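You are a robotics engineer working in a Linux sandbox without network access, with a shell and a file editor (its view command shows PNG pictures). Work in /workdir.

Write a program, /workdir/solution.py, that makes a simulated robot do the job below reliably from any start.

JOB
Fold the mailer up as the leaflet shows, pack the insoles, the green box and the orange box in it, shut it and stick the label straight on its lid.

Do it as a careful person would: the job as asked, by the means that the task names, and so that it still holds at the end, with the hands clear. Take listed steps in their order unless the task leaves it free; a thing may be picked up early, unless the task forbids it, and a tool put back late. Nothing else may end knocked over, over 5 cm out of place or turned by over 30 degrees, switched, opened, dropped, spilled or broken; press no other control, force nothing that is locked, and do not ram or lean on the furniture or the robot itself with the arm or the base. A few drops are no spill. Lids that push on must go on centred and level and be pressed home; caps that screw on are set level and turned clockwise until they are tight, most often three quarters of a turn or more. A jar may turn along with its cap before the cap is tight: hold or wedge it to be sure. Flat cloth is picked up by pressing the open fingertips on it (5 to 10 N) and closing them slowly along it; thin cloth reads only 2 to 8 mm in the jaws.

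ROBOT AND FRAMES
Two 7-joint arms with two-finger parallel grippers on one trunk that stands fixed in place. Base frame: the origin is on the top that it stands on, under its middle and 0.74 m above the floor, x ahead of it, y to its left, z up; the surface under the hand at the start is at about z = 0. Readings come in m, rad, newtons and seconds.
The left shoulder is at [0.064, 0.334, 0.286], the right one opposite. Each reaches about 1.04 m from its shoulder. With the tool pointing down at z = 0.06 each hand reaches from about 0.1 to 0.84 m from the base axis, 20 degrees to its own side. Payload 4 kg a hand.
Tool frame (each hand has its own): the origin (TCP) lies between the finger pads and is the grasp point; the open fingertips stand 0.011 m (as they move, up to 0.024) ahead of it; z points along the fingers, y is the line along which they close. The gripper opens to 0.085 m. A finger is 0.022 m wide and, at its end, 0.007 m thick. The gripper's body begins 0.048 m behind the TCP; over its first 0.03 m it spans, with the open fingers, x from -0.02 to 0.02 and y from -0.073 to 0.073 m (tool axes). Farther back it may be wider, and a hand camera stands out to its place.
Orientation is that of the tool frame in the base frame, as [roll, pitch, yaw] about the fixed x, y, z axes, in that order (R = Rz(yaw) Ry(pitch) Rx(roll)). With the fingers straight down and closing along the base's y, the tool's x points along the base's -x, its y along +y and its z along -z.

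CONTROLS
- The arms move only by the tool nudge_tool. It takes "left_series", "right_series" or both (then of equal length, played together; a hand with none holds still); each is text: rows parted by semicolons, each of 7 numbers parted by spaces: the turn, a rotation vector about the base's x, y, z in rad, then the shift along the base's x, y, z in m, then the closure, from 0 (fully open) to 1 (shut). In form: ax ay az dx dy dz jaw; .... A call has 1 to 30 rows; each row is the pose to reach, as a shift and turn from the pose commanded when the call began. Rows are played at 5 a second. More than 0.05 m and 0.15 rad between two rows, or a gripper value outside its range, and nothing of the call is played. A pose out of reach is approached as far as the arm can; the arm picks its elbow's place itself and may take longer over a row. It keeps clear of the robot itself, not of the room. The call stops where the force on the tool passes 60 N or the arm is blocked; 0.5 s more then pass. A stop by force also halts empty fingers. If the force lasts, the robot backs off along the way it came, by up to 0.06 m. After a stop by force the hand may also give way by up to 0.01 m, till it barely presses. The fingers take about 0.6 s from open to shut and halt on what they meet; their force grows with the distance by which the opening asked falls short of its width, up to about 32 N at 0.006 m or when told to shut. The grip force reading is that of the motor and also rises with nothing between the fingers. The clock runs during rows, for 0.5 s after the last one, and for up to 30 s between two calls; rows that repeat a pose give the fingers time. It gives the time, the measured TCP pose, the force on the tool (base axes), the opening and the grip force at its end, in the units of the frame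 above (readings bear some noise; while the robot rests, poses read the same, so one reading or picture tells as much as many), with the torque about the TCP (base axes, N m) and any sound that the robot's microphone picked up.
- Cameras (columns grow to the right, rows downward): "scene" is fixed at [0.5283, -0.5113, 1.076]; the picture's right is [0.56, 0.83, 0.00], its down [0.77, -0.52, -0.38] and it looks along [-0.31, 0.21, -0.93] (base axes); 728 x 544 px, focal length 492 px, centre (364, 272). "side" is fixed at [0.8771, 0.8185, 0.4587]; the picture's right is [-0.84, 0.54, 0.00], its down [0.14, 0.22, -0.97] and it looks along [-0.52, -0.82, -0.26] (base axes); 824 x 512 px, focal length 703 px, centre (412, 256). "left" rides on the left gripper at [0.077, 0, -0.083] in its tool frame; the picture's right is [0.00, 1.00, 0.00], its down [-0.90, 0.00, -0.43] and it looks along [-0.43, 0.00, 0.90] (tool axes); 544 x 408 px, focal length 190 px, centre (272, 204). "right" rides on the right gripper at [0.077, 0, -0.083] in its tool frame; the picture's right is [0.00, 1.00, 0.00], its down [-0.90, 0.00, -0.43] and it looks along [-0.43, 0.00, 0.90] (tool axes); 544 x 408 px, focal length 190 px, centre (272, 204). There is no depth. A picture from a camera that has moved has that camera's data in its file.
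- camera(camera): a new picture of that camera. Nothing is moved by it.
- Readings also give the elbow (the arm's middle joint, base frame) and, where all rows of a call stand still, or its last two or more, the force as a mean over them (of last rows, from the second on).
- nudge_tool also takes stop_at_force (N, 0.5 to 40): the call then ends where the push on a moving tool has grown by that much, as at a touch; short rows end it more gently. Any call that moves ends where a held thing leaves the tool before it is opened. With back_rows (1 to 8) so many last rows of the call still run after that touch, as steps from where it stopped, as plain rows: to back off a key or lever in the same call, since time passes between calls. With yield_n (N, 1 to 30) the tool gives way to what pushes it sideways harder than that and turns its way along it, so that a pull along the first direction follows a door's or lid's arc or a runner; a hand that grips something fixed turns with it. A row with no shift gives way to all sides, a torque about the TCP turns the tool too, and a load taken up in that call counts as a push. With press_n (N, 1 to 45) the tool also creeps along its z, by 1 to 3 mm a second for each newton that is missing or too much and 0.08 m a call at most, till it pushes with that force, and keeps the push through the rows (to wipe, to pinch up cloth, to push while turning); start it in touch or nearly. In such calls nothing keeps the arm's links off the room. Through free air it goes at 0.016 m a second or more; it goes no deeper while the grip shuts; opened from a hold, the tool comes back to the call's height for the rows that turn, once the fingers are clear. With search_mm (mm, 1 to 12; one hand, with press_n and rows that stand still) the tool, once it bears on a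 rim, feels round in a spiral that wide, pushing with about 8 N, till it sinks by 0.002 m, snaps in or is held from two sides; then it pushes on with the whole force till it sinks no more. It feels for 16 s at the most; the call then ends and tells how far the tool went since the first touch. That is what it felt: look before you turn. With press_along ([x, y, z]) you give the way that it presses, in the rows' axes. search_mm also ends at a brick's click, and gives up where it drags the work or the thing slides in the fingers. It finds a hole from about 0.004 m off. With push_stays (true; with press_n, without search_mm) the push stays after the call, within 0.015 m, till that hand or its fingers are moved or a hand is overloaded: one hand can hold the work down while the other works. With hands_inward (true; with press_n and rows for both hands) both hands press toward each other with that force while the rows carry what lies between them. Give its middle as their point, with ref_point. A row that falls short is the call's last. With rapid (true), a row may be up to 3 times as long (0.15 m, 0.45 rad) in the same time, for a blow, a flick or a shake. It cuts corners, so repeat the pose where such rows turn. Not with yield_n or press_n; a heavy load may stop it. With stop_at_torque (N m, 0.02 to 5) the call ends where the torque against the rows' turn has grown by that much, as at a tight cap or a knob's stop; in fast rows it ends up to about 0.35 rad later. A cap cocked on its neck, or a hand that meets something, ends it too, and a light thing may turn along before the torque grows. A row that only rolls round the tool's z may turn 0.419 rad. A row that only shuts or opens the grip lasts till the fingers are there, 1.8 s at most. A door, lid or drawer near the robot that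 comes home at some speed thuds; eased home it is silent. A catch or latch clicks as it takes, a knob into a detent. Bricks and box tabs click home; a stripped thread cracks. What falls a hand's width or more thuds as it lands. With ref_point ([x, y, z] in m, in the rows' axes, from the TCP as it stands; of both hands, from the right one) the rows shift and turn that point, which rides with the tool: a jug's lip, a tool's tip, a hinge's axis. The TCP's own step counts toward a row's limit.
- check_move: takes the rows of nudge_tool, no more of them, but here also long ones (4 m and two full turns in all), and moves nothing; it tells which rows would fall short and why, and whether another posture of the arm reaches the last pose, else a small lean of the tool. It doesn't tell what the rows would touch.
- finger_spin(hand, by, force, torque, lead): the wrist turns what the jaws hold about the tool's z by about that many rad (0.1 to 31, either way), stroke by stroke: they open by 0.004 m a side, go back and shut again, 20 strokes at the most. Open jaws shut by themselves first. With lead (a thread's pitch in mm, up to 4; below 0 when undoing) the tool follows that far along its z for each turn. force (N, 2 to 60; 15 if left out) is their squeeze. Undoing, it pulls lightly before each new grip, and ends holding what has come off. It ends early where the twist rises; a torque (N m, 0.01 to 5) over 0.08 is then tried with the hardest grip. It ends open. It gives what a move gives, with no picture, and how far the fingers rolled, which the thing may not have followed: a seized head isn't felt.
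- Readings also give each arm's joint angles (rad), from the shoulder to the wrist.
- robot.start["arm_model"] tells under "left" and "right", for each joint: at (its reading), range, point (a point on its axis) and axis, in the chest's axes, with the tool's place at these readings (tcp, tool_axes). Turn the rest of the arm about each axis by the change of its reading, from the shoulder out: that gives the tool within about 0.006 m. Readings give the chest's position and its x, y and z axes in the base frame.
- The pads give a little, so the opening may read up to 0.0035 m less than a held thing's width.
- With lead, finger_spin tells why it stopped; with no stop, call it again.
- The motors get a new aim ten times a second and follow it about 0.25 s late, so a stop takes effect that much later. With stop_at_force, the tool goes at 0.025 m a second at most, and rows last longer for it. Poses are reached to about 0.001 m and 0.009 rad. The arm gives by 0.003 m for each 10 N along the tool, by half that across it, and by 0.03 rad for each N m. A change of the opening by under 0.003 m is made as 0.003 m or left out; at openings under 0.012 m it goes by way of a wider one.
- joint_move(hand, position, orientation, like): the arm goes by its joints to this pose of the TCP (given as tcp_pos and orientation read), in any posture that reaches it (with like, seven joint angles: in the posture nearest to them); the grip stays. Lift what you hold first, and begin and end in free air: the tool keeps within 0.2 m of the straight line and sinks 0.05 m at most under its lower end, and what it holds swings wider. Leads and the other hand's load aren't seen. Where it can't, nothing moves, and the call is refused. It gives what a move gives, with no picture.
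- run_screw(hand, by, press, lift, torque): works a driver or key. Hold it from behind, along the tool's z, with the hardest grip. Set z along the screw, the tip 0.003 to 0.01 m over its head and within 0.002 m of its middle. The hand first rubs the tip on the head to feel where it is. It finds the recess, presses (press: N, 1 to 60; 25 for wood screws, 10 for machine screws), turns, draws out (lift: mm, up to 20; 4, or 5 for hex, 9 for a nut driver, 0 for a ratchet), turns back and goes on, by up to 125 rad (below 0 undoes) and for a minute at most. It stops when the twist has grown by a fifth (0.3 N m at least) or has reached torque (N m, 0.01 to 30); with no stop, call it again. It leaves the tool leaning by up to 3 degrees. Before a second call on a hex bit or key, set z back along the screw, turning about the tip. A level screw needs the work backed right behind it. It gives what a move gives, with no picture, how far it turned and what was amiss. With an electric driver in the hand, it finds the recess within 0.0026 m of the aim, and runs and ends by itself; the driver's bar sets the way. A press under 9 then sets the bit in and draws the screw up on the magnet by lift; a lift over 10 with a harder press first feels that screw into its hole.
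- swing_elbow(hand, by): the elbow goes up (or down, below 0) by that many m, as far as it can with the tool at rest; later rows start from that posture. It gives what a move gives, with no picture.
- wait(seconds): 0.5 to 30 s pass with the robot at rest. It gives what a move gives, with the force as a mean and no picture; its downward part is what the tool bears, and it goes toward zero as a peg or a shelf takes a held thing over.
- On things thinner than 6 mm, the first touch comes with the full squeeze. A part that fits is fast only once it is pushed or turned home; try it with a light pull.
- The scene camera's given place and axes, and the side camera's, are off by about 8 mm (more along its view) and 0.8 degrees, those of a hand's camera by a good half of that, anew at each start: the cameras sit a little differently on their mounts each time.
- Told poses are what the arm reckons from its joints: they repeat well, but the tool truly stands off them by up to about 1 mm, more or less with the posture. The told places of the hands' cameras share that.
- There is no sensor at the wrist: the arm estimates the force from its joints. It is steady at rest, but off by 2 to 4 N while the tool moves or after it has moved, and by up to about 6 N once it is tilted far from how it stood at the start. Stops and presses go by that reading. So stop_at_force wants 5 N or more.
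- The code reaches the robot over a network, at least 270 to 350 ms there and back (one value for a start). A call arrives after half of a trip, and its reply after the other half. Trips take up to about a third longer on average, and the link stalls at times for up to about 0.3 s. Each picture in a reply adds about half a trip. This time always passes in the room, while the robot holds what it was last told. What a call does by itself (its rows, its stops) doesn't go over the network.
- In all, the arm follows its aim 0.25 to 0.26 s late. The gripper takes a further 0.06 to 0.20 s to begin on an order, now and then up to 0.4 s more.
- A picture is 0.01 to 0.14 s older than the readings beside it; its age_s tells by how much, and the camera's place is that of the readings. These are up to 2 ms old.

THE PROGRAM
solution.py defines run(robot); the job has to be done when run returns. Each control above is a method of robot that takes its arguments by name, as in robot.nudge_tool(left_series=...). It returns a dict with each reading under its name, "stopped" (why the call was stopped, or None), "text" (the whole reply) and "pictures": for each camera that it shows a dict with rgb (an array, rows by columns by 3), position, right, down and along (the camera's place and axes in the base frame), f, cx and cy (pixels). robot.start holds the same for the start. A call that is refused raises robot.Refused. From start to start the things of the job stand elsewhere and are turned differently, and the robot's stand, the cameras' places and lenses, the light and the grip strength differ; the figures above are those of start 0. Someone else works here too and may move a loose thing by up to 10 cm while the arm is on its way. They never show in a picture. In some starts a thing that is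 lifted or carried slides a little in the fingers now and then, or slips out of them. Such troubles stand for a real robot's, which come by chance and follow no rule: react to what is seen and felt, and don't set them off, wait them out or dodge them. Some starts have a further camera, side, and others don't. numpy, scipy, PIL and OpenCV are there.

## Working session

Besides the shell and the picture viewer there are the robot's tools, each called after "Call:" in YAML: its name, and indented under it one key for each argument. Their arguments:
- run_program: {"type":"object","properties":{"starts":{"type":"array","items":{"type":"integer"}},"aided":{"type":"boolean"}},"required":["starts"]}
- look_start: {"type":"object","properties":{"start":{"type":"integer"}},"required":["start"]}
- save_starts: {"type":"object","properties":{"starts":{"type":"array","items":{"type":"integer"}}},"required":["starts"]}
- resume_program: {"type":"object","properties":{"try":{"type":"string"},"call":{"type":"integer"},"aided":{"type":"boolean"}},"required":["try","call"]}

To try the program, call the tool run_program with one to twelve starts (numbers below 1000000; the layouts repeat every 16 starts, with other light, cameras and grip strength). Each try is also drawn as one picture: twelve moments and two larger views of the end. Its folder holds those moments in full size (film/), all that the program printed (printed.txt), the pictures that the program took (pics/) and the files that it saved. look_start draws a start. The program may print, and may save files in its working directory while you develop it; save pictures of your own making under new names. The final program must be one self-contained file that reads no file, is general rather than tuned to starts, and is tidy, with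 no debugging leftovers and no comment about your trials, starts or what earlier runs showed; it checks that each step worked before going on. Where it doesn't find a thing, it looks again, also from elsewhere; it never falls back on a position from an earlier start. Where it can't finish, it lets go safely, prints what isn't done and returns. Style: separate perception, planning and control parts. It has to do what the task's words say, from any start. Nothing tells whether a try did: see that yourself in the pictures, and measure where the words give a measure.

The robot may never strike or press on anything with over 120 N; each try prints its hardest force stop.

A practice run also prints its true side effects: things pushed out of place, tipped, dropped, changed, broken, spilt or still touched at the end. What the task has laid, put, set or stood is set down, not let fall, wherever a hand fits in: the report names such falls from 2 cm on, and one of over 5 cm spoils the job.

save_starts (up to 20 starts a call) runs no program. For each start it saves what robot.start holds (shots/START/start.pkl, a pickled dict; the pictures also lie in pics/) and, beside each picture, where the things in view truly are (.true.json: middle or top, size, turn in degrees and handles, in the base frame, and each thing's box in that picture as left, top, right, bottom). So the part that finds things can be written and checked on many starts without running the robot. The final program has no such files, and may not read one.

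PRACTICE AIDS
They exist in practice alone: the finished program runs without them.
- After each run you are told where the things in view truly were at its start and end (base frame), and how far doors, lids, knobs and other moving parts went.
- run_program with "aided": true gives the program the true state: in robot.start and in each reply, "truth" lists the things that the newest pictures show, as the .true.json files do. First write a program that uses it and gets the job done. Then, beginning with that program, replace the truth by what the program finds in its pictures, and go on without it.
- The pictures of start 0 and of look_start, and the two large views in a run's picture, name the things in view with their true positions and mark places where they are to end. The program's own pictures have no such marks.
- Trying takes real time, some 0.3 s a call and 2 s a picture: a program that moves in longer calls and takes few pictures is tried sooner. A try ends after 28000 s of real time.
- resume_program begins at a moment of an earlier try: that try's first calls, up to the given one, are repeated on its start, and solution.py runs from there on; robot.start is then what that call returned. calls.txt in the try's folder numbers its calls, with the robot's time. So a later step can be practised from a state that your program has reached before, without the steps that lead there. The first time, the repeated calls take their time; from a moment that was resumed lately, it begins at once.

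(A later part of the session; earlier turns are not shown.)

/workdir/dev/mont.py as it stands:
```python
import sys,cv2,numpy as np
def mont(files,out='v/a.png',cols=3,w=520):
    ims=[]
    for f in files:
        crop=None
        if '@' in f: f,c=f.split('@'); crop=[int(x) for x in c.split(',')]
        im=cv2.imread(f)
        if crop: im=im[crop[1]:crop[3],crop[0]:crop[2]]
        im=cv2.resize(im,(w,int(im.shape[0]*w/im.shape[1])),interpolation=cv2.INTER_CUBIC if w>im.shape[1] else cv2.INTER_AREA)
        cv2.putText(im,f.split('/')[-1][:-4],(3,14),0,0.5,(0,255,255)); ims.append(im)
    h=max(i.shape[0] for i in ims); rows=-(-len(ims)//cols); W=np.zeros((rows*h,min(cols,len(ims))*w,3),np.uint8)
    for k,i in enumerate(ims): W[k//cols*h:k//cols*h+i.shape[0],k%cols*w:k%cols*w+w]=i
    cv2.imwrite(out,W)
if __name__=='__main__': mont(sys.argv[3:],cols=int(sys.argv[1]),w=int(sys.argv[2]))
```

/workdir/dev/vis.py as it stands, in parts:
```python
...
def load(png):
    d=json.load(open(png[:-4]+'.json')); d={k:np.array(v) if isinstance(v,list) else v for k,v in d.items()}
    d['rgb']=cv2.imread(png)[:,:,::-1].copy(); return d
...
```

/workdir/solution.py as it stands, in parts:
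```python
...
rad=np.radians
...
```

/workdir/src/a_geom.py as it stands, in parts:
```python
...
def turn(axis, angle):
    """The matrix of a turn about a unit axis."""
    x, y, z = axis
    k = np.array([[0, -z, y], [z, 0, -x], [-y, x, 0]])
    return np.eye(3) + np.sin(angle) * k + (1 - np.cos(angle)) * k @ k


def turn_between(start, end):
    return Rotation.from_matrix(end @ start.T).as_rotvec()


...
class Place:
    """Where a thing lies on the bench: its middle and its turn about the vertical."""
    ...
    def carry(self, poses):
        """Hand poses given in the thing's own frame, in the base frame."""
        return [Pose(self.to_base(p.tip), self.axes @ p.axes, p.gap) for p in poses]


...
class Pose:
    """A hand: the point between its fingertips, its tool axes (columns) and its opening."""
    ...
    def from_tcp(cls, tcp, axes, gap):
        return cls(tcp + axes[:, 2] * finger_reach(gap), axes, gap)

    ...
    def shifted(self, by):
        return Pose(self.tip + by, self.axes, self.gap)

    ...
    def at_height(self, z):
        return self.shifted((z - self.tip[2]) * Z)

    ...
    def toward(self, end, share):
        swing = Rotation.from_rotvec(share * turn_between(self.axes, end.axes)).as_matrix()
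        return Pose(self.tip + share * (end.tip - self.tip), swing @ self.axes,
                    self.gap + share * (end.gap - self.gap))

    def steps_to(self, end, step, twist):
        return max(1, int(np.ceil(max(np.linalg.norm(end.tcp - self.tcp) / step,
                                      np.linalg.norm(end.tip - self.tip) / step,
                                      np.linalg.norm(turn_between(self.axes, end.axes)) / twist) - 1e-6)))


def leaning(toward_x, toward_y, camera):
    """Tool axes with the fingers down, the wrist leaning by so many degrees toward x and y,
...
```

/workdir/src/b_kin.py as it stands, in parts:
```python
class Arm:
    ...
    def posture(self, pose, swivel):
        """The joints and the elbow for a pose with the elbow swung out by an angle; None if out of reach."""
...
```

View /workdir/v/a.png

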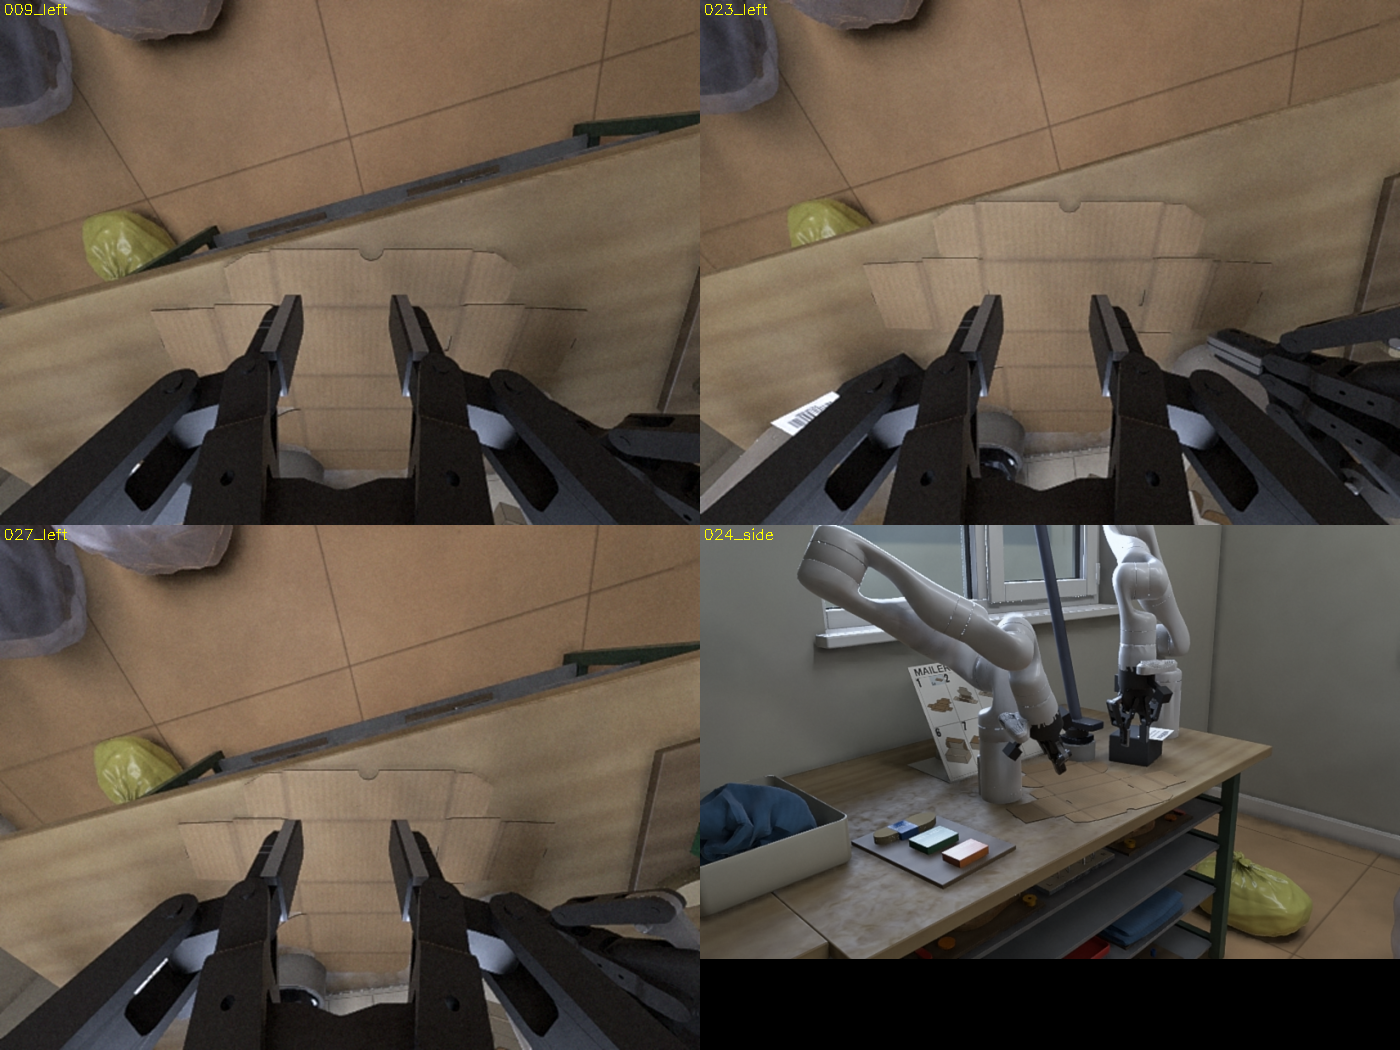

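```bash
cd /workdir && python3 dev/mont.py 2 750 runs/002_start0/pics/008_left.png runs/002_start0/pics/010_left.png runs/002_start0/pics/013_left.png start0/pics/000_scene.png@220,25,400,220; ls shots/*/pics/000_side.png | head -3
```

```text
shots/0/pics/000_side.png
shots/1/pics/000_side.png
shots/10/pics/000_side.png
```

View /workdir/v/a.png

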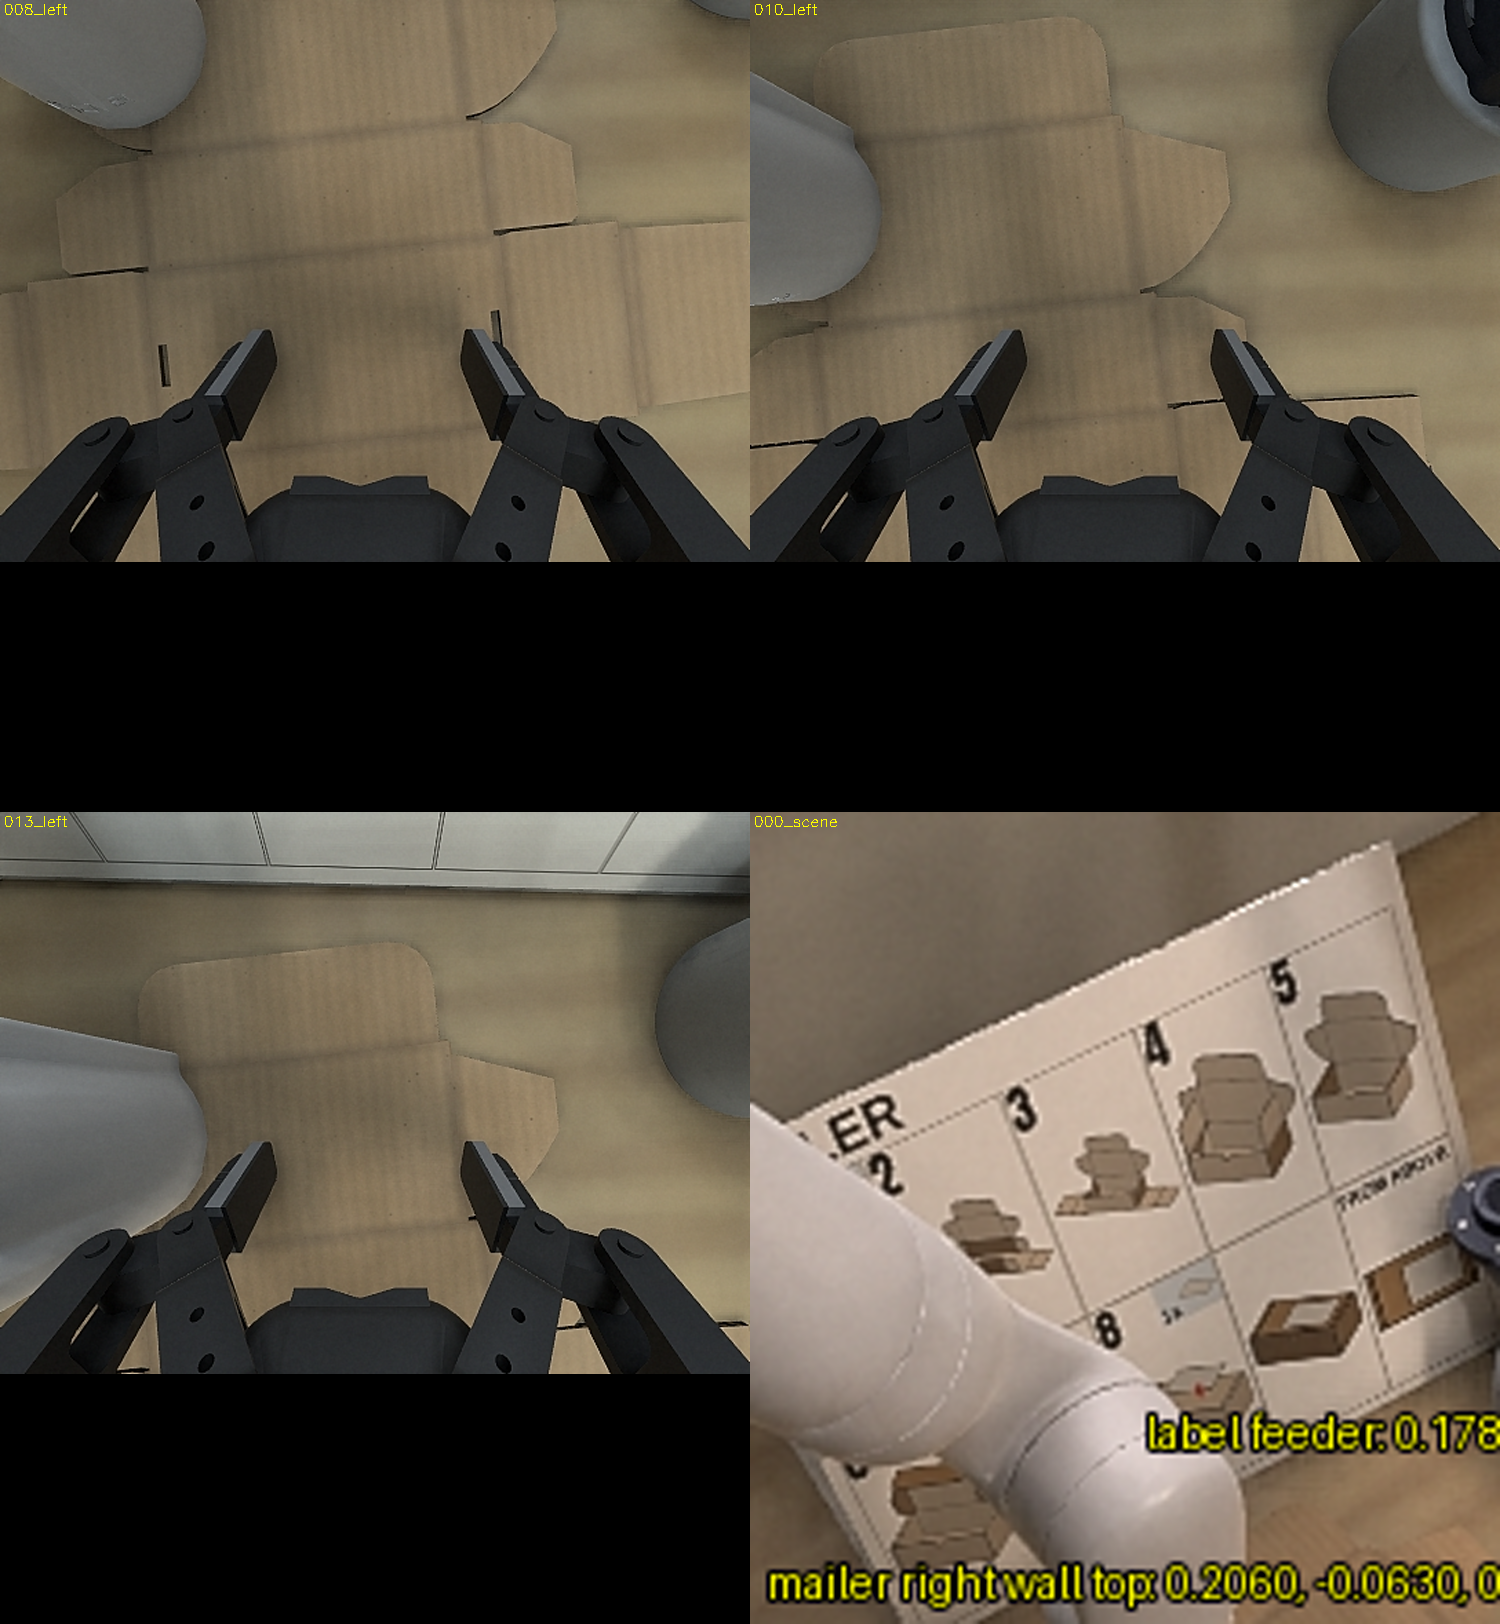

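```bash
cd /workdir && cat > src/e_rig.py <<'EOF'


# =====================================================================================
# Control
# =====================================================================================

ROW_TIME = 0.2
MAX_ROWS = 30


class Rig:
    """The two arms: moves from pose to pose, and the newest readings."""

    def __init__(self, robot):
        self.robot = robot
        self.reading = robot.start
        chest = vec(*robot.start["chest position"])
        self.arms = {hand: Arm(robot.start["arm_model"][hand], chest) for hand in HANDS}
        self.aim = {hand: self.pose(hand) for hand in HANDS}

    def read(self, hand, name):
        return np.array(self.reading[f"{hand}_{name}"], float)

    def pose(self, hand):
        axes = Rotation.from_euler("xyz", self.read(hand, "orientation")).as_matrix()
        return Pose.from_tcp(self.read(hand, "tcp_pos"), axes, min(self.read(hand, "width"), FULL_GAP))

    def settle(self, hand):
        """Takes the measured pose for the commanded one; right for a hand that bears on nothing."""
        now = self.pose(hand)
        self.aim[hand] = Pose.from_tcp(now.tcp, now.axes, self.aim[hand].gap)

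    def look(self, camera):
        return self.robot.camera(camera=camera)["pictures"][camera]

    def wait(self, seconds):
        self.reading = self.robot.wait(seconds=seconds)

    def play(self, rows, **options):
        """Plays lists of poses, one pose a row. Returns why the robot stopped, or None."""
        count = max(map(len, rows.values()))
        rows = {hand: poses + poses[-1:] * (count - len(poses)) for hand, poses in rows.items()}
        for first in range(0, count, MAX_ROWS):
            part = {hand: poses[first:first + MAX_ROWS] for hand, poses in rows.items()}
            series = {f"{hand}_series": "; ".join(self.row(hand, pose) for pose in poses)
                      for hand, poses in part.items()}
            self.reading = self.robot.nudge_tool(**series, **options)
            stopped = self.reading["stopped"] or ("out of reach" if " short" in self.reading["text"] else None)
            for hand, poses in part.items():
                self.aim[hand] = poses[-1]
                if stopped:
                    self.settle(hand)
            if stopped:
                return stopped
        return None

    def row(self, hand, pose):
        aim = self.aim[hand]
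        closure = np.clip(1 - pose.gap / FULL_GAP, 0, 1)
        return " ".join(f"{v:.5f}" for v in (*turn_between(aim.axes, pose.axes), *(pose.tcp - aim.tcp), closure))

    def move(self, hand, way, speed=0.24, **options):
        """Moves a hand through poses; a number among them sets the speed from there on."""
        return self.play({hand: rows_along(self.aim[hand], way, speed)}, **options)


def rows_along(start, way, speed):
    rows = []
    for goal in way:
        if not isinstance(goal, Pose):
            speed = goal
            continue
        steps = start.steps_to(goal, speed * ROW_TIME, 0.145)
        rows += [start.toward(goal, (k + 1) / steps) for k in range(steps)]
        start = goal
    return rows
EOF
python3 - <<'EOF'
import pickle,json
d=pickle.load(open('/workdir/shots/0/start.pkl','rb'))
open('/workdir/dev/model.py','w').write('ARM_MODEL='+json.dumps(d['arm_model'],default=lambda a:a.tolist())+'\n')
import numpy as np
for s in range(16):
    d=pickle.load(open(f'/workdir/shots/{s}/start.pkl','rb'))
    print(s,d['chest position'],d['arm_model']['right']['point'][0],d['left_tcp_pos'],d['right_tcp_pos'],np.round(d['left_orientation'],2),np.round(d['right_orientation'],2))
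EOF
grep -h -i "short" runs/*/printed.txt | cut -c1-400 | head -5
cat > dev/lib1.py <<'EOF'

import json, pickle, time
np.set_printoptions(precision=4, suppress=True, linewidth=200)
PIV={'right inner wall':(161,0),'right wall top':(154,0),'right outer wall':(93,0),'left inner wall':(-161,0),'left wall top':(-154,0),'left outer wall':(-93,0),'front wall':(0,-49),'back wall':(0,49),'lid':(0,110),'tuck flap':(0,205),'right front ear':(90,-80),'right back ear':(90,80),'left front ear':(-90,-80),'left back ear':(-90,80)}
ABBR={'front wall':'F','back wall':'B','lid':'L','tuck flap':'K'}
for _s,_a in(('right','+'),('left','-')):
    ABBR.update({f'{_s} front ear':'Ef'+_a,f'{_s} back ear':'Eb'+_a,f'{_s} outer wall':'O'+_a,f'{_s} wall top':'T'+_a,f'{_s} inner wall':'I'+_a,f'{_s} lid wing':'W'+_a})
class Spy:
    """wraps robot: keeps truth, logs"""
    def __init__(s,robot):
        s.r=robot; s.truth={}; s.Refused=robot.Refused; s.n=0; s.fresh=set()
        st=dict(robot.start)
        if 'left_width' not in st: st.update(robot.wait(seconds=0.5)); s.n=1
        st.setdefault('arm_model',ARM_MODEL); s.start=st; s.note(st,'start')
    def note(s,rep,name):
        if 'left_width' in rep: s.last=rep
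        T=rep.get('truth') or []
        if isinstance(T,dict): T=T.get('things',[])
        if T: s.fresh={t['name'] for t in T}
        for t in T: s.truth[t['name']]=t
        with open('log.jsonl','a') as f: f.write(json.dumps(dict({k:v for k,v in rep.items() if k not in('pictures','arm_model')},call=name,n=s.n),default=str)+'\n')
        tx=rep.get('text','')
        if name!='start':
            if rep.get('stopped'): print('  STOP',s.n,rep['stopped'][:160])
            for line in tx.split('\n'):
                if any(w in line.lower() for w in(' short','sound','click','thud','heard')): print('  TXT',s.n,line[:260])
    def __getattr__(s,name):
        f=getattr(s.r,name)
        def call(**k):
            s.n+=1; rep=f(**k); s.note(rep,name); return rep
        return call
    def place(s):
        m=s.truth['mailer']; A=[(0,0)];B=[m['centre'][:2]]
        for n,p in PIV.items():
            t=s.truth.get('mailer '+n)
            if t and t['name'] in s.fresh and abs(t['pivot'][2]-0.002)<0.004: A.append(vec(*p)/1000);B.append(t['pivot'][:2])
        if len(A)<4: return Place(*m['centre'][:2],rad(m['yaw']))
        A=np.array(A,float)@[1,1j];B=np.array(B)@[1,1j]
        a=np.angle(((B-B.mean())*np.conj(A-A.mean())).sum()); c=B.mean()-A.mean()*np.exp(1j*a)
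        return Place(c.real,c.imag,a)
    def ang(s,a):
        return next(s.truth['mailer '+n]['now'] for n,b in ABBR.items() if b==a)
    def show(s,tag='',rig=None):
        m=s.truth.get('mailer'); L=s.last
        out=f"[{s.n}] {tag} t={L['t']:.0f} "
        if m: out+=f"M{'' if 'mailer' in s.fresh else '?'}({m['centre'][0]*1000:.0f},{m['centre'][1]*1000:.0f},{m['centre'][2]*1000:.0f}|{m['yaw']:.0f}|{m['tilt']}) "
        out+=' '.join(f"{a}={s.truth['mailer '+n]['now']:.0f}" for n,a in ABBR.items() if 'mailer '+n in s.fresh and abs(s.truth['mailer '+n]['now'])>0.9)
        R=turn(Z,rad(m['yaw'])) if m else np.eye(3)
        for h in HANDS:
            out+=f" |{h[0]} F({','.join('%.0f'%v for v in np.array(L[h+'_force'])@R)})"
            if rig: out+=f" e({','.join('%.1f'%v for v in (np.array(L[h+'_tcp_pos'])-rig.aim[h].tcp)@R*1000)})"
            if L[h+'_width']>0.002: out+=f" w{L[h+'_width']*1000:.0f}"
        print(out)
def mm(*a): return vec(*a)/1000
EOF
cat > dev/b.sh <<'EOF'
#!/bin/bash
cd /workdir; cat src/[a-y]_*.py dev/model.py dev/lib1.py dev/$1.py > solution.py; python3 -m py_compile solution.py
EOF
chmod +x dev/b.sh
```

```text
0 [0.0002, 0.0001, 0.2859] [0.06, -0.33, -0.1283] [0.3764, -0.0009, 0.2486] [0.0701, -0.8052, 0.2598] [ 3.14  0.   -3.14] [-3.14  0.   -3.14]
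1 [-0.0001, -0.0, 0.2859] [0.06, -0.33, -0.1283] [0.5375, -0.0785, 0.2889] [0.062, -0.6759, 0.3152] [3.14 0.   3.14] [ 3.14 -0.   -3.14]
2 [0.0001, 0.0002, 0.2859] [0.06, -0.33, -0.1283] [0.5373, -0.0794, 0.3034] [0.209, -0.7817, 0.2859] [3.14 0.   3.14] [3.14 0.   3.14]
3 [0.0, -0.0001, 0.2859] [0.06, -0.33, -0.1283] [0.4525, -0.081, 0.3099] [0.2057, -0.7811, 0.2648] [3.14 0.   3.14] [-3.14  0.   -3.14]
4 [0.0002, -0.0, 0.2859] [0.06, -0.33, -0.1283] [0.5428, -0.03, 0.3225] [0.0705, -0.8052, 0.2495] [ 3.14  0.   -3.14] [ 3.14  0.   -3.14]
5 [0.0, -0.0001, 0.2858] [0.06, -0.33, -0.1283] [0.3752, -0.0292, 0.2743] [0.415, -0.5231, 0.2737] [-3.14  0.   -3.14] [3.14 0.   3.14]
6 [0.0001, -0.0001, 0.2859] [0.06, -0.33, -0.1283] [0.3756, -0.026, 0.2461] [0.4585, -0.5967, 0.2406] [-3.14  0.    3.14] [-3.14  0.   -3.14]
7 [0.0001, -0.0002, 0.2859] [0.06, -0.33, -0.1283] [0.5434, -0.0132, 0.3023] [0.0619, -0.6763, 0.3466] [3.14 0.   3.14] [ 3.14  0.   -3.14]
8 [0.0, -0.0, 0.2859] [0.06, -0.33, -0.1283] [0.0647, 0.8015, 0.2892] [0.3702, 0.067, 0.3105] [ 3.14  0.   -3.14] [3.14 0.   3.14]
9 [0.0, 0.0001, 0.2858] [0.06, -0.33, -0.1283] [0.5346, -0.0974, 0.2376] [0.0702, -0.8057, 0.2793] [ 3.14  0.   -3.14] [-3.14  0.    3.14]
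10 [-0.0, -0.0001, 0.2857] [0.06, -0.33, -0.1283] [0.5361, -0.0866, 0.2937] [0.419, -0.5774, 0.338] [3.14 0.   3.14] [-3.14 -0.    3.14]
11 [-0.0002, -0.0001, 0.2859] [0.06, -0.33, -0.1283] [0.5413, -0.0494, 0.3223] [0.0649, -0.8015, 0.259] [ 3.14  0.   -3.14] [-3.14  0.    3.14]
12 [0.0001, -0.0001, 0.2857] [0.06, -0.33, -0.1283] [0.452, -0.082, 0.3435] [0.1684, -0.6625, 0.3403] [ 3.14 -0.   -3.14] [-3.14  0.    3.14]
13 [-0.0, -0.0001, 0.2857] [0.06, -0.33, -0.1283] [0.5427, -0.0227, 0.3249] [0.0616, -0.676, 0.3308] [ 3.14  0.   -3.14] [3.14 0.   3.14]
14 [-0.0002, 0.0001, 0.2861] [0.06, -0.33, -0.1283] [0.3762, -0.0029, 0.263] [0.0686, -0.6801, 0.3361] [3.14 0.   3.14] [3.14 0.   3.14]
15 [0.0001, 0.0002, 0.2857] [0.06, -0.33, -0.1283] [0.542, -0.0413, 0.339] [0.0616, -0.6772, 0.3173] [-3.14  0.   -3.14] [-3.14 -0.    3.14]
CHK left hand would fall short: row 9, 10, 11, 12 (row 9: the arm would meet the other arm; short by 0.008 m and 0.0 rad; no clear posture reaches the last pose from here; it does with the tool turned by [-0.07, 0.244, 0.0] rad about the base axes) ['stopped', 'text', 'left hand would fall short', 'pictures']
```

```bash
cd /workdir && cat > dev/x0.py <<'EOF'

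def jump(rig,h,pose,swivel=0):
    q=rig.arms[h].posture(pose,swivel)[0]
    rig.reading=rig.robot.joint_move(hand=h,position=pose.tcp.tolist(),orientation=Rotation.from_matrix(pose.axes).as_euler('xyz').tolist(),like=q.tolist())
    rig.settle(h)
def both(rig,**ways):
    r=rig.play({h:rows_along(rig.aim[h],w,0.24) for h,w in ways.items()})
    for h in ways: rig.settle(h)
def lift_way(hinge,out,length,axes,half,over,upto=40,step=5,z0=-0.001):
    """finger face pushes the edge of a panel and follows its arc"""
    way=[0.1,Pose(hinge+out*(length+half+0.006)+0.01*Z,axes),0.03,Pose(hinge+out*(length+half+0.004)+z0*Z,axes)]
    for a in np.arange(0,upto+0.1,step):
        way.append(Pose(hinge+out*(length*np.cos(rad(a))+half-over)+Z*(z0+length*np.sin(rad(a))),axes))
        if a==0: way.append(way[-1])
    return way
EOF
cat > dev/x1.py <<'EOF'

def run(robot):
    s=Spy(robot); rig=Rig(s); M=s.place(); print(M)
    H=Pose(mm(10,28,3),leaning(35,0,-Y)); W=leaning(0,0,-Y)
    w=lift_way(mm(-25,-49,0),-Y,0.060,W,0.011,0.006)
    C=lambda way:[M.carry([p])[0] if isinstance(p,Pose) else p for p in way]
    jump(rig,'left',C([H.at_height(0.2).shifted(mm(60,-60,0))])[0]); s.show('l',rig)
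    jump(rig,'right',C([w[1].at_height(0.2).shifted(mm(-150,-30,0))])[0]); s.show('r',rig)
    both(rig,left=C([H.at_height(0.025)]),right=C([w[1].at_height(0.03)])); s.show('near',rig)
    rig.look('side')
    low=0.0075*np.sin(rad(35))
    rig.move('left',C([H.at_height(0.003+low-0.010)]),0.04); s.show('hold',rig)
    rig.move('right',C(w)); s.show('lifted',rig); print(s.last['text'])
    rig.look('side')
    for y,z in((-70,36),(-45,36),(-25,36),(-12,31)):
        rig.move('right',C([Pose(mm(-25,y-11,z),W)]),0.05); s.show((y,z),rig)
    rig.wait(4); s.show('held',rig)
    rig.look('side')
    rig.move('right',C([Pose(mm(-25,-90,45),W)]),0.08); s.show('rel',rig)
    rig.wait(2); s.show('rest',rig)
EOF
cat > dev/b.sh <<'EOF'
#!/bin/bash
cd /workdir; F=""; for a in "$@"; do F="$F dev/$a.py"; done; cat src/[a-y]_*.py dev/model.py dev/lib1.py $F > solution.py; python3 -m py_compile solution.py; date
EOF
dev/b.sh x0 x1
```

```text
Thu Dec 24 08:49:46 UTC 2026
```

Call:
run_program:
  starts: [0,16,32]
  aided: true

```text
start 0: the program crashed; ended at 0 s after 0 calls; force stops 0; side effects: none; picture: runs/011_start0/film.png
truly, at the start (base frame, m): mailer middle [0.221, -0.22, 0.002], turned 96.0 degrees; insoles middle [0.16, -0.588, 0.017], turned -103.0 degrees; mailer inside top [0.217, -0.221, 0.003], turned 96.0 degrees; green box middle [0.081, -0.571, 0.017], turned -103.0 degrees; orange box middle [-0.002, -0.552, 0.017], turned -103.0 degrees; label middle [0.225, 0.164, 0.075], turned 73.0 degrees; work t-shirt middle [-0.052, -0.832, 0.048], its own corners (two of the hem, then the upper outer ends) [[-0.061, -0.738, 0.008], [-0.033, -0.842, 0.006], [-0.181, -0.751, 0.016], [0.007, -0.763, 0.005]], the middle of its top edge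 [-0.085, -0.942, 0.008], 12% lying open; mailer right front ear middle [0.288, -0.102, 0.002], turned to -0.0 degrees (shut 90.0, open 0.0); laundry tub middle [-0.075, -0.84, 0.043], turned -180.0 degrees; mailer right inner wall middle [0.202, -0.03, 0.002], turned to -0.0 degrees (shut 90.0, open 0.0); mailer right wall top middle [0.206, -0.063, 0.002], turned to -0.0 degrees (shut 90.0, open 0.0); mailer right outer wall middle [0.209, -0.097, 0.002], turned to -0.0 degrees (shut 90.0, open 0.0); mailer front wall middle [0.3, -0.212, 0.002], turned to 0.0 degrees (shut 90.0, open 0.0); label feeder middle [0.178, 0.179, 0.038], turned 73.0 degrees; goods board middle [0.086, -0.572, 0.005], turned -103.0 degrees; mailer right back ear middle [0.133, -0.117, 0.002], turned to 0.0 degrees (shut 90.0, open 0.0)
truly, at the end (base frame, m): mailer middle [0.221, -0.22, 0.002], turned 96.0 degrees; insoles middle [0.16, -0.588, 0.017], turned -103.0 degrees; mailer inside top [0.217, -0.221, 0.003], turned 96.0 degrees; green box middle [0.081, -0.571, 0.017], turned -103.0 degrees; orange box middle [-0.002, -0.552, 0.017], turned -103.0 degrees; label middle [0.225, 0.164, 0.075], turned 73.0 degrees; work t-shirt middle [-0.052, -0.832, 0.048], its own corners (two of the hem, then the upper outer ends) [[-0.061, -0.738, 0.008], [-0.033, -0.842, 0.006], [-0.181, -0.751, 0.016], [0.007, -0.763, 0.005]], the middle of its top edge [-0.085, -0.942, 0.008], 12% lying open; mailer right front ear middle [0.288, -0.102, 0.002], turned to -0.0 degrees (shut 90.0, open 0.0); laundry tub middle [-0.075, -0.84, 0.043], turned -180.0 degrees; mailer right inner wall middle [0.202, -0.03, 0.002], turned to -0.0 degrees (shut 90.0, open 0.0); mailer right wall top middle [0.206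, -0.063, 0.002], turned to -0.0 degrees (shut 90.0, open 0.0); mailer right outer wall middle [0.209, -0.097, 0.002], turned to -0.0 degrees (shut 90.0, open 0.0); mailer front wall middle [0.3, -0.212, 0.002], turned to 0.0 degrees (shut 90.0, open 0.0); label feeder middle [0.178, 0.179, 0.038], turned 73.0 degrees; goods board middle [0.086, -0.572, 0.005], turned -103.0 degrees; mailer right back ear middle [0.133, -0.117, 0.002], turned to 0.0 degrees (shut 90.0, open 0.0)
truly, parts that move: mailer right front ear turns from 90 (shut) to 0 (open) degrees: -0 at the start, -0 to -0 on the way, -0 at the end; mailer right inner wall turns from 90 (shut) to 0 (open) degrees: -0 at the start, -0 to -0 on the way, -0 at the end; mailer right wall top turns from 90 (shut) to 0 (open) degrees: -0 at the start, -0 to -0 on the way, -0 at the end; mailer right outer wall turns from 90 (shut) to 0 (open) degrees: -0 at the start, -0 to -0 on the way, -0 at the end; mailer front wall turns from 90 (shut) to 0 (open) degrees: 0 at the start, 0 to 0 on the way, 0 at the end; mailer right back ear turns from 90 (shut) to 0 (open) degrees: 0 at the start, 0 to 0 on the way, 0 at the end
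^^^^
  File "<frozen runpy>", line 294, in run_path
  File "<frozen runpy>", line 98, in _run_module_code
  File "<frozen runpy>", line 88, in _run_code
  File "solution.py", line 259, in <module>
    ARM_MODEL={"left": {"at": [0.82502, 0.40212, 0.02862, 1.54252, -0.01134, 1.19677, 2.34782], "range": [[-3.05433, 3.05433], [-2.19911, 2.19911], [-3.05433, 3.05433], [0.03491, 2.53073], [-3.05433, 3.05433], [-2.04204, 2.04204], [-3.05433, 3.05433]], "point": [[0.06, 0.33, -0.1283], [0.0639, 0.3336, 0.0], [0.1245, 0.2775, 0.1936], [0.1758, 0.2125, 0.3871], [0.3072, 0.0697, 0.311], [0.3762, -0.0008, 0.2723], [0.3762, -0.0009, 0.1049]], "axis": [[0.0, 0.0, -1.0], [0.7346, 0.6785, 0.0], [0.2656, -0.2875, 0.9202], [0.7164, 0.6976, 0.0112], [0.6524, -0.6642, -0.3651], [0.7136, 0.7006, 0.0006], [0.0006, 0.0003, -1.0]], "slides": [false, false, false, false, false, false, false], "tcp": [0.3763, -0.0009, -0.0372], "tool_axes": [[-1.0, 0.0008, -0.0006], [0.0008, 1.0, 0.0003], [0.0006, 0.0003, -1.0]]}, "right": {"at": [-1.48213, 0.43249, 0.10699, 1.45787, -0.0466, 1.25384, -1.54846], "range": [[-3.05433, 3.05433], [-2.19911, 2.19911], [-3.05433, 3.05433], [0.03491, 2.53073], [-3.05433, 3.05433], [-2.04204, 2.04204], [-3.05433, 3.05433]], "point": [[0.06, -0.33, -0.1283], [0.0546, -0.3305, 0.0], [0.0561, -0.4189, 0.191], [0.0703, -0.5068, 0.3818], [0.0721, -0.7048, 0.3165], [0.0699, -0.8054, 0.2834], [0.07, -0.8054, 0.116]], "axis": [[0.0, 0.0, 1.0], [0.9961, 0.0886, 0.0], [-0.0371, 0.4176, -0.9079], [0.999, -0.0084, -0.0447], [0.022, 0.9499, 0.3119], [0.9997, -0.023, -0.0004], [0.0004, -0.0003, 1.0]], "slides": [false, false, false, false, false, false, false], "tcp": [0.07, -0.8053, -0.0261], "tool_axes": [[-1.0, 0.0006, 0.0004], [0.0006, 1.0, 0.0003], [-0.0004, 0.0003, -1.0]]}}
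                                                                                                                                                                                                                                                                                                                                                                                                                                                                                                                                                                                                                                                          ^^^^^
NameError: name 'false' is not defined. Did you mean: 'False'?

start 16: the program crashed; ended at 0 s after 0 calls; force stops 0; side effects: none; picture: runs/011_start16/film.png
truly, at the start (base frame, m): mailer middle [0.221, -0.22, 0.002], turned 96.0 degrees; insoles middle [0.16, -0.588, 0.017], turned -103.0 degrees; mailer inside top [0.217, -0.221, 0.003], turned 96.0 degrees; green box middle [0.081, -0.571, 0.017], turned -103.0 degrees; orange box middle [-0.002, -0.552, 0.017], turned -103.0 degrees; label middle [0.225, 0.164, 0.075], turned 73.0 degrees; work t-shirt middle [-0.052, -0.832, 0.048], its own corners (two of the hem, then the upper outer ends) [[-0.061, -0.738, 0.008], [-0.033, -0.842, 0.006], [-0.181, -0.751, 0.016], [0.007, -0.763, 0.005]], the middle of its top edge [-0.085, -0.942, 0.008], 12% lying open; laundry tub middle [-0.075, -0.84, 0.043], turned -180.0 degrees; goods board middle [0.086, -0.572, 0.005], turned -103.0 degrees; mailer right front ear middle [0.288, -0.102, 0.002], turned to -0.0 degrees (shut 90.0, open 0.0); mailer front wall middle [0.3, -0.212, 0.002], turned to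 0.0 degrees (shut 90.0, open 0.0); mailer right outer wall middle [0.209, -0.097, 0.002], turned to -0.0 degrees (shut 90.0, open 0.0); mailer left front ear middle [0.309, -0.323, 0.002], turned to -0.0 degrees (shut 90.0, open 0.0); mailer right wall top middle [0.206, -0.063, 0.002], turned to -0.0 degrees (shut 90.0, open 0.0); mailer right inner wall middle [0.202, -0.03, 0.002], turned to -0.0 degrees (shut 90.0, open 0.0)
truly, at the end (base frame, m): mailer middle [0.221, -0.22, 0.002], turned 96.0 degrees; insoles middle [0.16, -0.588, 0.017], turned -103.0 degrees; mailer inside top [0.217, -0.221, 0.003], turned 96.0 degrees; green box middle [0.081, -0.571, 0.017], turned -103.0 degrees; orange box middle [-0.002, -0.552, 0.017], turned -103.0 degrees; label middle [0.225, 0.164, 0.075], turned 73.0 degrees; work t-shirt middle [-0.052, -0.832, 0.048], its own corners (two of the hem, then the upper outer ends) [[-0.061, -0.738, 0.008], [-0.033, -0.842, 0.006], [-0.181, -0.751, 0.016], [0.007, -0.763, 0.005]], the middle of its top edge [-0.085, -0.942, 0.008], 12% lying open; laundry tub middle [-0.075, -0.84, 0.043], turned -180.0 degrees; goods board middle [0.086, -0.572, 0.005], turned -103.0 degrees; mailer right front ear middle [0.288, -0.102, 0.002], turned to -0.0 degrees (shut 90.0, open 0.0); mailer front wall middle [0.3, -0.212, 0.002], turned to 0.0 degrees (shut 90.0, open 0.0); mailer right outer wall middle [0.209, -0.097, 0.002], turned to -0.0 degrees (shut 90.0, open 0.0); mailer left front ear middle [0.309, -0.323, 0.002], turned to -0.0 degrees (shut 90.0, open 0.0); mailer right wall top middle [0.206, -0.063, 0.002], turned to -0.0 degrees (shut 90.0, open 0.0); mailer right inner wall middle [0.202, -0.03, 0.002], turned to -0.0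 degrees (shut 90.0, open 0.0)
truly, parts that move: mailer right front ear turns from 90 (shut) to 0 (open) degrees: -0 at the start, -0 to -0 on the way, -0 at the end; mailer front wall turns from 90 (shut) to 0 (open) degrees: 0 at the start, 0 to 0 on the way, 0 at the end; mailer right outer wall turns from 90 (shut) to 0 (open) degrees: -0 at the start, -0 to -0 on the way, -0 at the end; mailer left front ear turns from 90 (shut) to 0 (open) degrees: -0 at the start, -0 to -0 on the way, -0 at the end; mailer right wall top turns from 90 (shut) to 0 (open) degrees: -0 at the start, -0 to -0 on the way, -0 at the end; mailer right inner wall turns from 90 (shut) to 0 (open) degrees: -0 at the start, -0 to -0 on the way, -0 at the end
^^^^
  File "<frozen runpy>", line 294, in run_path
  File "<frozen runpy>", line 98, in _run_module_code
  File "<frozen runpy>", line 88, in _run_code
  File "solution.py", line 259, in <module>
    ARM_MODEL={"left": {"at": [0.82502, 0.40212, 0.02862, 1.54252, -0.01134, 1.19677, 2.34782], "range": [[-3.05433, 3.05433], [-2.19911, 2.19911], [-3.05433, 3.05433], [0.03491, 2.53073], [-3.05433, 3.05433], [-2.04204, 2.04204], [-3.05433, 3.05433]], "point": [[0.06, 0.33, -0.1283], [0.0639, 0.3336, 0.0], [0.1245, 0.2775, 0.1936], [0.1758, 0.2125, 0.3871], [0.3072, 0.0697, 0.311], [0.3762, -0.0008, 0.2723], [0.3762, -0.0009, 0.1049]], "axis": [[0.0, 0.0, -1.0], [0.7346, 0.6785, 0.0], [0.2656, -0.2875, 0.9202], [0.7164, 0.6976, 0.0112], [0.6524, -0.6642, -0.3651], [0.7136, 0.7006, 0.0006], [0.0006, 0.0003, -1.0]], "slides": [false, false, false, false, false, false, false], "tcp": [0.3763, -0.0009, -0.0372], "tool_axes": [[-1.0, 0.0008, -0.0006], [0.0008, 1.0, 0.0003], [0.0006, 0.0003, -1.0]]}, "right": {"at": [-1.48213, 0.43249, 0.10699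, 1.45787, -0.0466, 1.25384, -1.54846], "range": [[-3.05433, 3.05433], [-2.19911, 2.19911], [-3.05433, 3.05433], [0.03491, 2.53073], [-3.05433, 3.05433], [-2.04204, 2.04204], [-3.05433, 3.05433]], "point": [[0.06, -0.33, -0.1283], [0.0546, -0.3305, 0.0], [0.0561, -0.4189, 0.191], [0.0703, -0.5068, 0.3818], [0.0721, -0.7048, 0.3165], [0.0699, -0.8054, 0.2834], [0.07, -0.8054, 0.116]], "axis": [[0.0, 0.0, 1.0], [0.9961, 0.0886, 0.0], [-0.0371, 0.4176, -0.9079], [0.999, -0.0084, -0.0447], [0.022, 0.9499, 0.3119], [0.9997, -0.023, -0.0004], [0.0004, -0.0003, 1.0]], "slides": [false, false, false, false, false, false, false], "tcp": [0.07, -0.8053, -0.0261], "tool_axes": [[-1.0, 0.0006, 0.0004], [0.0006, 1.0, 0.0003], [-0.0004, 0.0003, -1.0]]}}
                                                                                                                                                                                                                                                                                                                                                                                                                                                                                                                                                                                                                                                          ^^^^^
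NameError: name 'false' is not defined. Did you mean: 'False'?

start 32: the program crashed; ended at 0 s after 0 calls; force stops 0; side effects: none; picture: runs/011_start32/film.png
truly, at the start (base frame, m): mailer middle [0.221, -0.22, 0.002], turned 96.0 degrees; insoles middle [0.16, -0.588, 0.017], turned -103.0 degrees; mailer inside top [0.217, -0.221, 0.003], turned 96.0 degrees; green box middle [0.081, -0.571, 0.017], turned -103.0 degrees; orange box middle [-0.002, -0.552, 0.017], turned -103.0 degrees; label middle [0.225, 0.164, 0.075], turned 73.0 degrees; work t-shirt middle [-0.052, -0.832, 0.048], its own corners (two of the hem, then the upper outer ends) [[-0.061, -0.738, 0.008], [-0.033, -0.842, 0.006], [-0.181, -0.751, 0.016], [0.007, -0.763, 0.005]], the middle of its top edge [-0.085, -0.942, 0.008], 12% lying open; laundry tub middle [-0.075, -0.84, 0.043], turned -180.0 degrees; mailer right front ear middle [0.288, -0.102, 0.002], turned to -0.0 degrees (shut 90.0, open 0.0); mailer right inner wall middle [0.202, -0.03, 0.002], turned to -0.0 degrees (shut 90.0, open 0.0); mailer right wall top middle [0.206, -0.063, 0.002], turned to -0.0 degrees (shut 90.0, open 0.0); mailer right outer wall middle [0.209, -0.097, 0.002], turned to -0.0 degrees (shut 90.0, open 0.0); mailer front wall middle [0.3, -0.212, 0.002], turned to 0.0 degrees (shut 90.0, open 0.0); goods board middle [0.086, -0.572, 0.005], turned -103.0 degrees; label feeder middle [0.178, 0.179, 0.038], turned 73.0 degrees; mailer right back ear middle [0.133, -0.117, 0.002], turned to 0.0 degrees (shut 90.0, open 0.0)
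truly, at the end (base frame, m): mailer middle [0.221, -0.22, 0.002], turned 96.0 degrees; insoles middle [0.16, -0.588, 0.017], turned -103.0 degrees; mailer inside top [0.217, -0.221, 0.003], turned 96.0 degrees; green box middle [0.081, -0.571, 0.017], turned -103.0 degrees; orange box middle [-0.002, -0.552, 0.017], turned -103.0 degrees; label middle [0.225, 0.164, 0.075], turned 73.0 degrees; work t-shirt middle [-0.052, -0.832, 0.048], its own corners (two of the hem, then the upper outer ends) [[-0.061, -0.738, 0.008], [-0.033, -0.842, 0.006], [-0.181, -0.751, 0.016], [0.007, -0.763, 0.005]], the middle of its top edge [-0.085, -0.942, 0.008], 12% lying open; laundry tub middle [-0.075, -0.84, 0.043], turned -180.0 degrees; mailer right front ear middle [0.288, -0.102, 0.002], turned to -0.0 degrees (shut 90.0, open 0.0); mailer right inner wall middle [0.202, -0.03, 0.002], turned to -0.0 degrees (shut 90.0, open 0.0); mailer right wall top middle [0.206, -0.063, 0.002], turned to -0.0 degrees (shut 90.0, open 0.0); mailer right outer wall middle [0.209, -0.097, 0.002], turned to -0.0 degrees (shut 90.0, open 0.0); mailer front wall middle [0.3, -0.212, 0.002], turned to 0.0 degrees (shut 90.0, open 0.0); goods board middle [0.086, -0.572, 0.005], turned -103.0 degrees; label feeder middle [0.178, 0.179, 0.038], turned 73.0 degrees; mailer right back ear middle [0.133, -0.117, 0.002], turned to 0.0 degrees (shut 90.0, open 0.0)
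truly, parts that move: mailer right front ear turns from 90 (shut) to 0 (open) degrees: -0 at the start, -0 to -0 on the way, -0 at the end; mailer right inner wall turns from 90 (shut) to 0 (open) degrees: -0 at the start, -0 to -0 on the way, -0 at the end; mailer right wall top turns from 90 (shut) to 0 (open) degrees: -0 at the start, -0 to -0 on the way, -0 at the end; mailer right outer wall turns from 90 (shut) to 0 (open) degrees: -0 at the start, -0 to -0 on the way, -0 at the end; mailer front wall turns from 90 (shut) to 0 (open) degrees: 0 at the start, 0 to 0 on the way, 0 at the end; mailer right back ear turns from 90 (shut) to 0 (open) degrees: 0 at the start, 0 to 0 on the way, 0 at the end
^^^^
  File "<frozen runpy>", line 294, in run_path
  File "<frozen runpy>", line 98, in _run_module_code
  File "<frozen runpy>", line 88, in _run_code
  File "solution.py", line 259, in <module>
    ARM_MODEL={"left": {"at": [0.82502, 0.40212, 0.02862, 1.54252, -0.01134, 1.19677, 2.34782], "range": [[-3.05433, 3.05433], [-2.19911, 2.19911], [-3.05433, 3.05433], [0.03491, 2.53073], [-3.05433, 3.05433], [-2.04204, 2.04204], [-3.05433, 3.05433]], "point": [[0.06, 0.33, -0.1283], [0.0639, 0.3336, 0.0], [0.1245, 0.2775, 0.1936], [0.1758, 0.2125, 0.3871], [0.3072, 0.0697, 0.311], [0.3762, -0.0008, 0.2723], [0.3762, -0.0009, 0.1049]], "axis": [[0.0, 0.0, -1.0], [0.7346, 0.6785, 0.0], [0.2656, -0.2875, 0.9202], [0.7164, 0.6976, 0.0112], [0.6524, -0.6642, -0.3651], [0.7136, 0.7006, 0.0006], [0.0006, 0.0003, -1.0]], "slides": [false, false, false, false, false, false, false], "tcp": [0.3763, -0.0009, -0.0372], "tool_axes": [[-1.0, 0.0008, -0.0006], [0.0008, 1.0, 0.0003], [0.0006, 0.0003, -1.0]]}, "right": {"at": [-1.48213, 0.43249, 0.10699, 1.45787, -0.0466, 1.25384, -1.54846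], "range": [[-3.05433, 3.05433], [-2.19911, 2.19911], [-3.05433, 3.05433], [0.03491, 2.53073], [-3.05433, 3.05433], [-2.04204, 2.04204], [-3.05433, 3.05433]], "point": [[0.06, -0.33, -0.1283], [0.0546, -0.3305, 0.0], [0.0561, -0.4189, 0.191], [0.0703, -0.5068, 0.3818], [0.0721, -0.7048, 0.3165], [0.0699, -0.8054, 0.2834], [0.07, -0.8054, 0.116]], "axis": [[0.0, 0.0, 1.0], [0.9961, 0.0886, 0.0], [-0.0371, 0.4176, -0.9079], [0.999, -0.0084, -0.0447], [0.022, 0.9499, 0.3119], [0.9997, -0.023, -0.0004], [0.0004, -0.0003, 1.0]], "slides": [false, false, false, false, false, false, false], "tcp": [0.07, -0.8053, -0.0261], "tool_axes": [[-1.0, 0.0006, 0.0004], [0.0006, 1.0, 0.0003], [-0.0004, 0.0003, -1.0]]}}
                                                                                                                                                                                                                                                                                                                                                                                                                                                                                                                                                                                                                                                          ^^^^^
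NameError: name 'false' is not defined. Did you mean: 'False'?
```

```bash
ls -la --time-style=full-iso /workdir/runs/01[1-3]*/printed.txt
```

```text
-rw-r--r-- 1 agent agent 2787 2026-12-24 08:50:16.199366584 +0000 /workdir/runs/011_start0/printed.txt
-rw-r--r-- 1 agent agent 2787 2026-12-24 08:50:17.347366532 +0000 /workdir/runs/011_start16/printed.txt
-rw-r--r-- 1 agent agent 2787 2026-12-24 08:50:15.831366601 +0000 /workdir/runs/011_start32/printed.txt
```

```bash
cd /workdir && sed -i 's/false/False/g' dev/model.py && cat > dev/mock.py <<'EOF'
"""kinematic mock: only catches python errors and row-limit errors"""
import sys,pickle,runpy,io,contextlib,os,numpy as np
from scipy.spatial.transform import Rotation as R
class Mock:
    class Refused(Exception): pass
    def __init__(s,n):
        import json
        s.start=pickle.load(open(f'/workdir/shots/{n}/start.pkl','rb')); T={}
        for c in('scene','side','left','right'):
            for t in json.load(open(f'/workdir/shots/{n}/pics/000_{c}.true.json'))['things']: T[t['name']]=t
        s.start['truth']=list(T.values()); s.st=dict(s.start,text='',stopped=None)
    def nudge_tool(s,**k):
        for h in('left','right'):
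            if h+'_series' in k:
                rows=np.array([[float(v) for v in r.split()] for r in k[h+'_series'].split(';')]); assert len(rows)<=30
                a=np.vstack([np.zeros(7),rows]); m=3 if k.get('rapid') else 1
                assert np.linalg.norm(np.diff(a[:,3:6],axis=0),axis=1).max()<=0.05*m
                assert (R.from_rotvec(a[1:,:3])*R.from_rotvec(a[:-1,:3]).inv()).magnitude().max()<=0.15*m
                s.st[h+'_tcp_pos']=list(s.st[h+'_tcp_pos']+rows[-1,3:6]); s.st[h+'_width']=0.085*(1-rows[-1,6])
                s.st[h+'_orientation']=list((R.from_rotvec(rows[-1,:3])*R.from_euler('xyz',s.st[h+'_orientation'])).as_euler('xyz'))
        s.st['t']+=len(rows)*0.2+0.85; return dict(s.st)
    def joint_move(s,hand,position,orientation,like=None):
        s.st[hand+'_tcp_pos']=position; s.st[hand+'_orientation']=orientation; s.st[hand+'_joint angles']=like; s.st['t']+=4; return dict(s.st)
    def wait(s,seconds): s.st['t']+=seconds; return dict(s.st)
    def __getattr__(s,n): return lambda **k: dict(s.st)
os.chdir('/tmp'); m=Mock(int(sys.argv[1]) if len(sys.argv)>1 else 0)
with contextlib.redirect_stdout(io.StringIO()): runpy.run_path('/workdir/solution.py')['run'](m)
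print('mock ok, t',round(m.st['t']))
EOF
sed -i 's/python3 -m py_compile solution.py/python3 dev\/mock.py 2>\&1 | tail -4 | cut -c1-200/' dev/b.sh; dev/b.sh x0 x1
```

```text
mock ok, t 28
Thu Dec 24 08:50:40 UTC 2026
```

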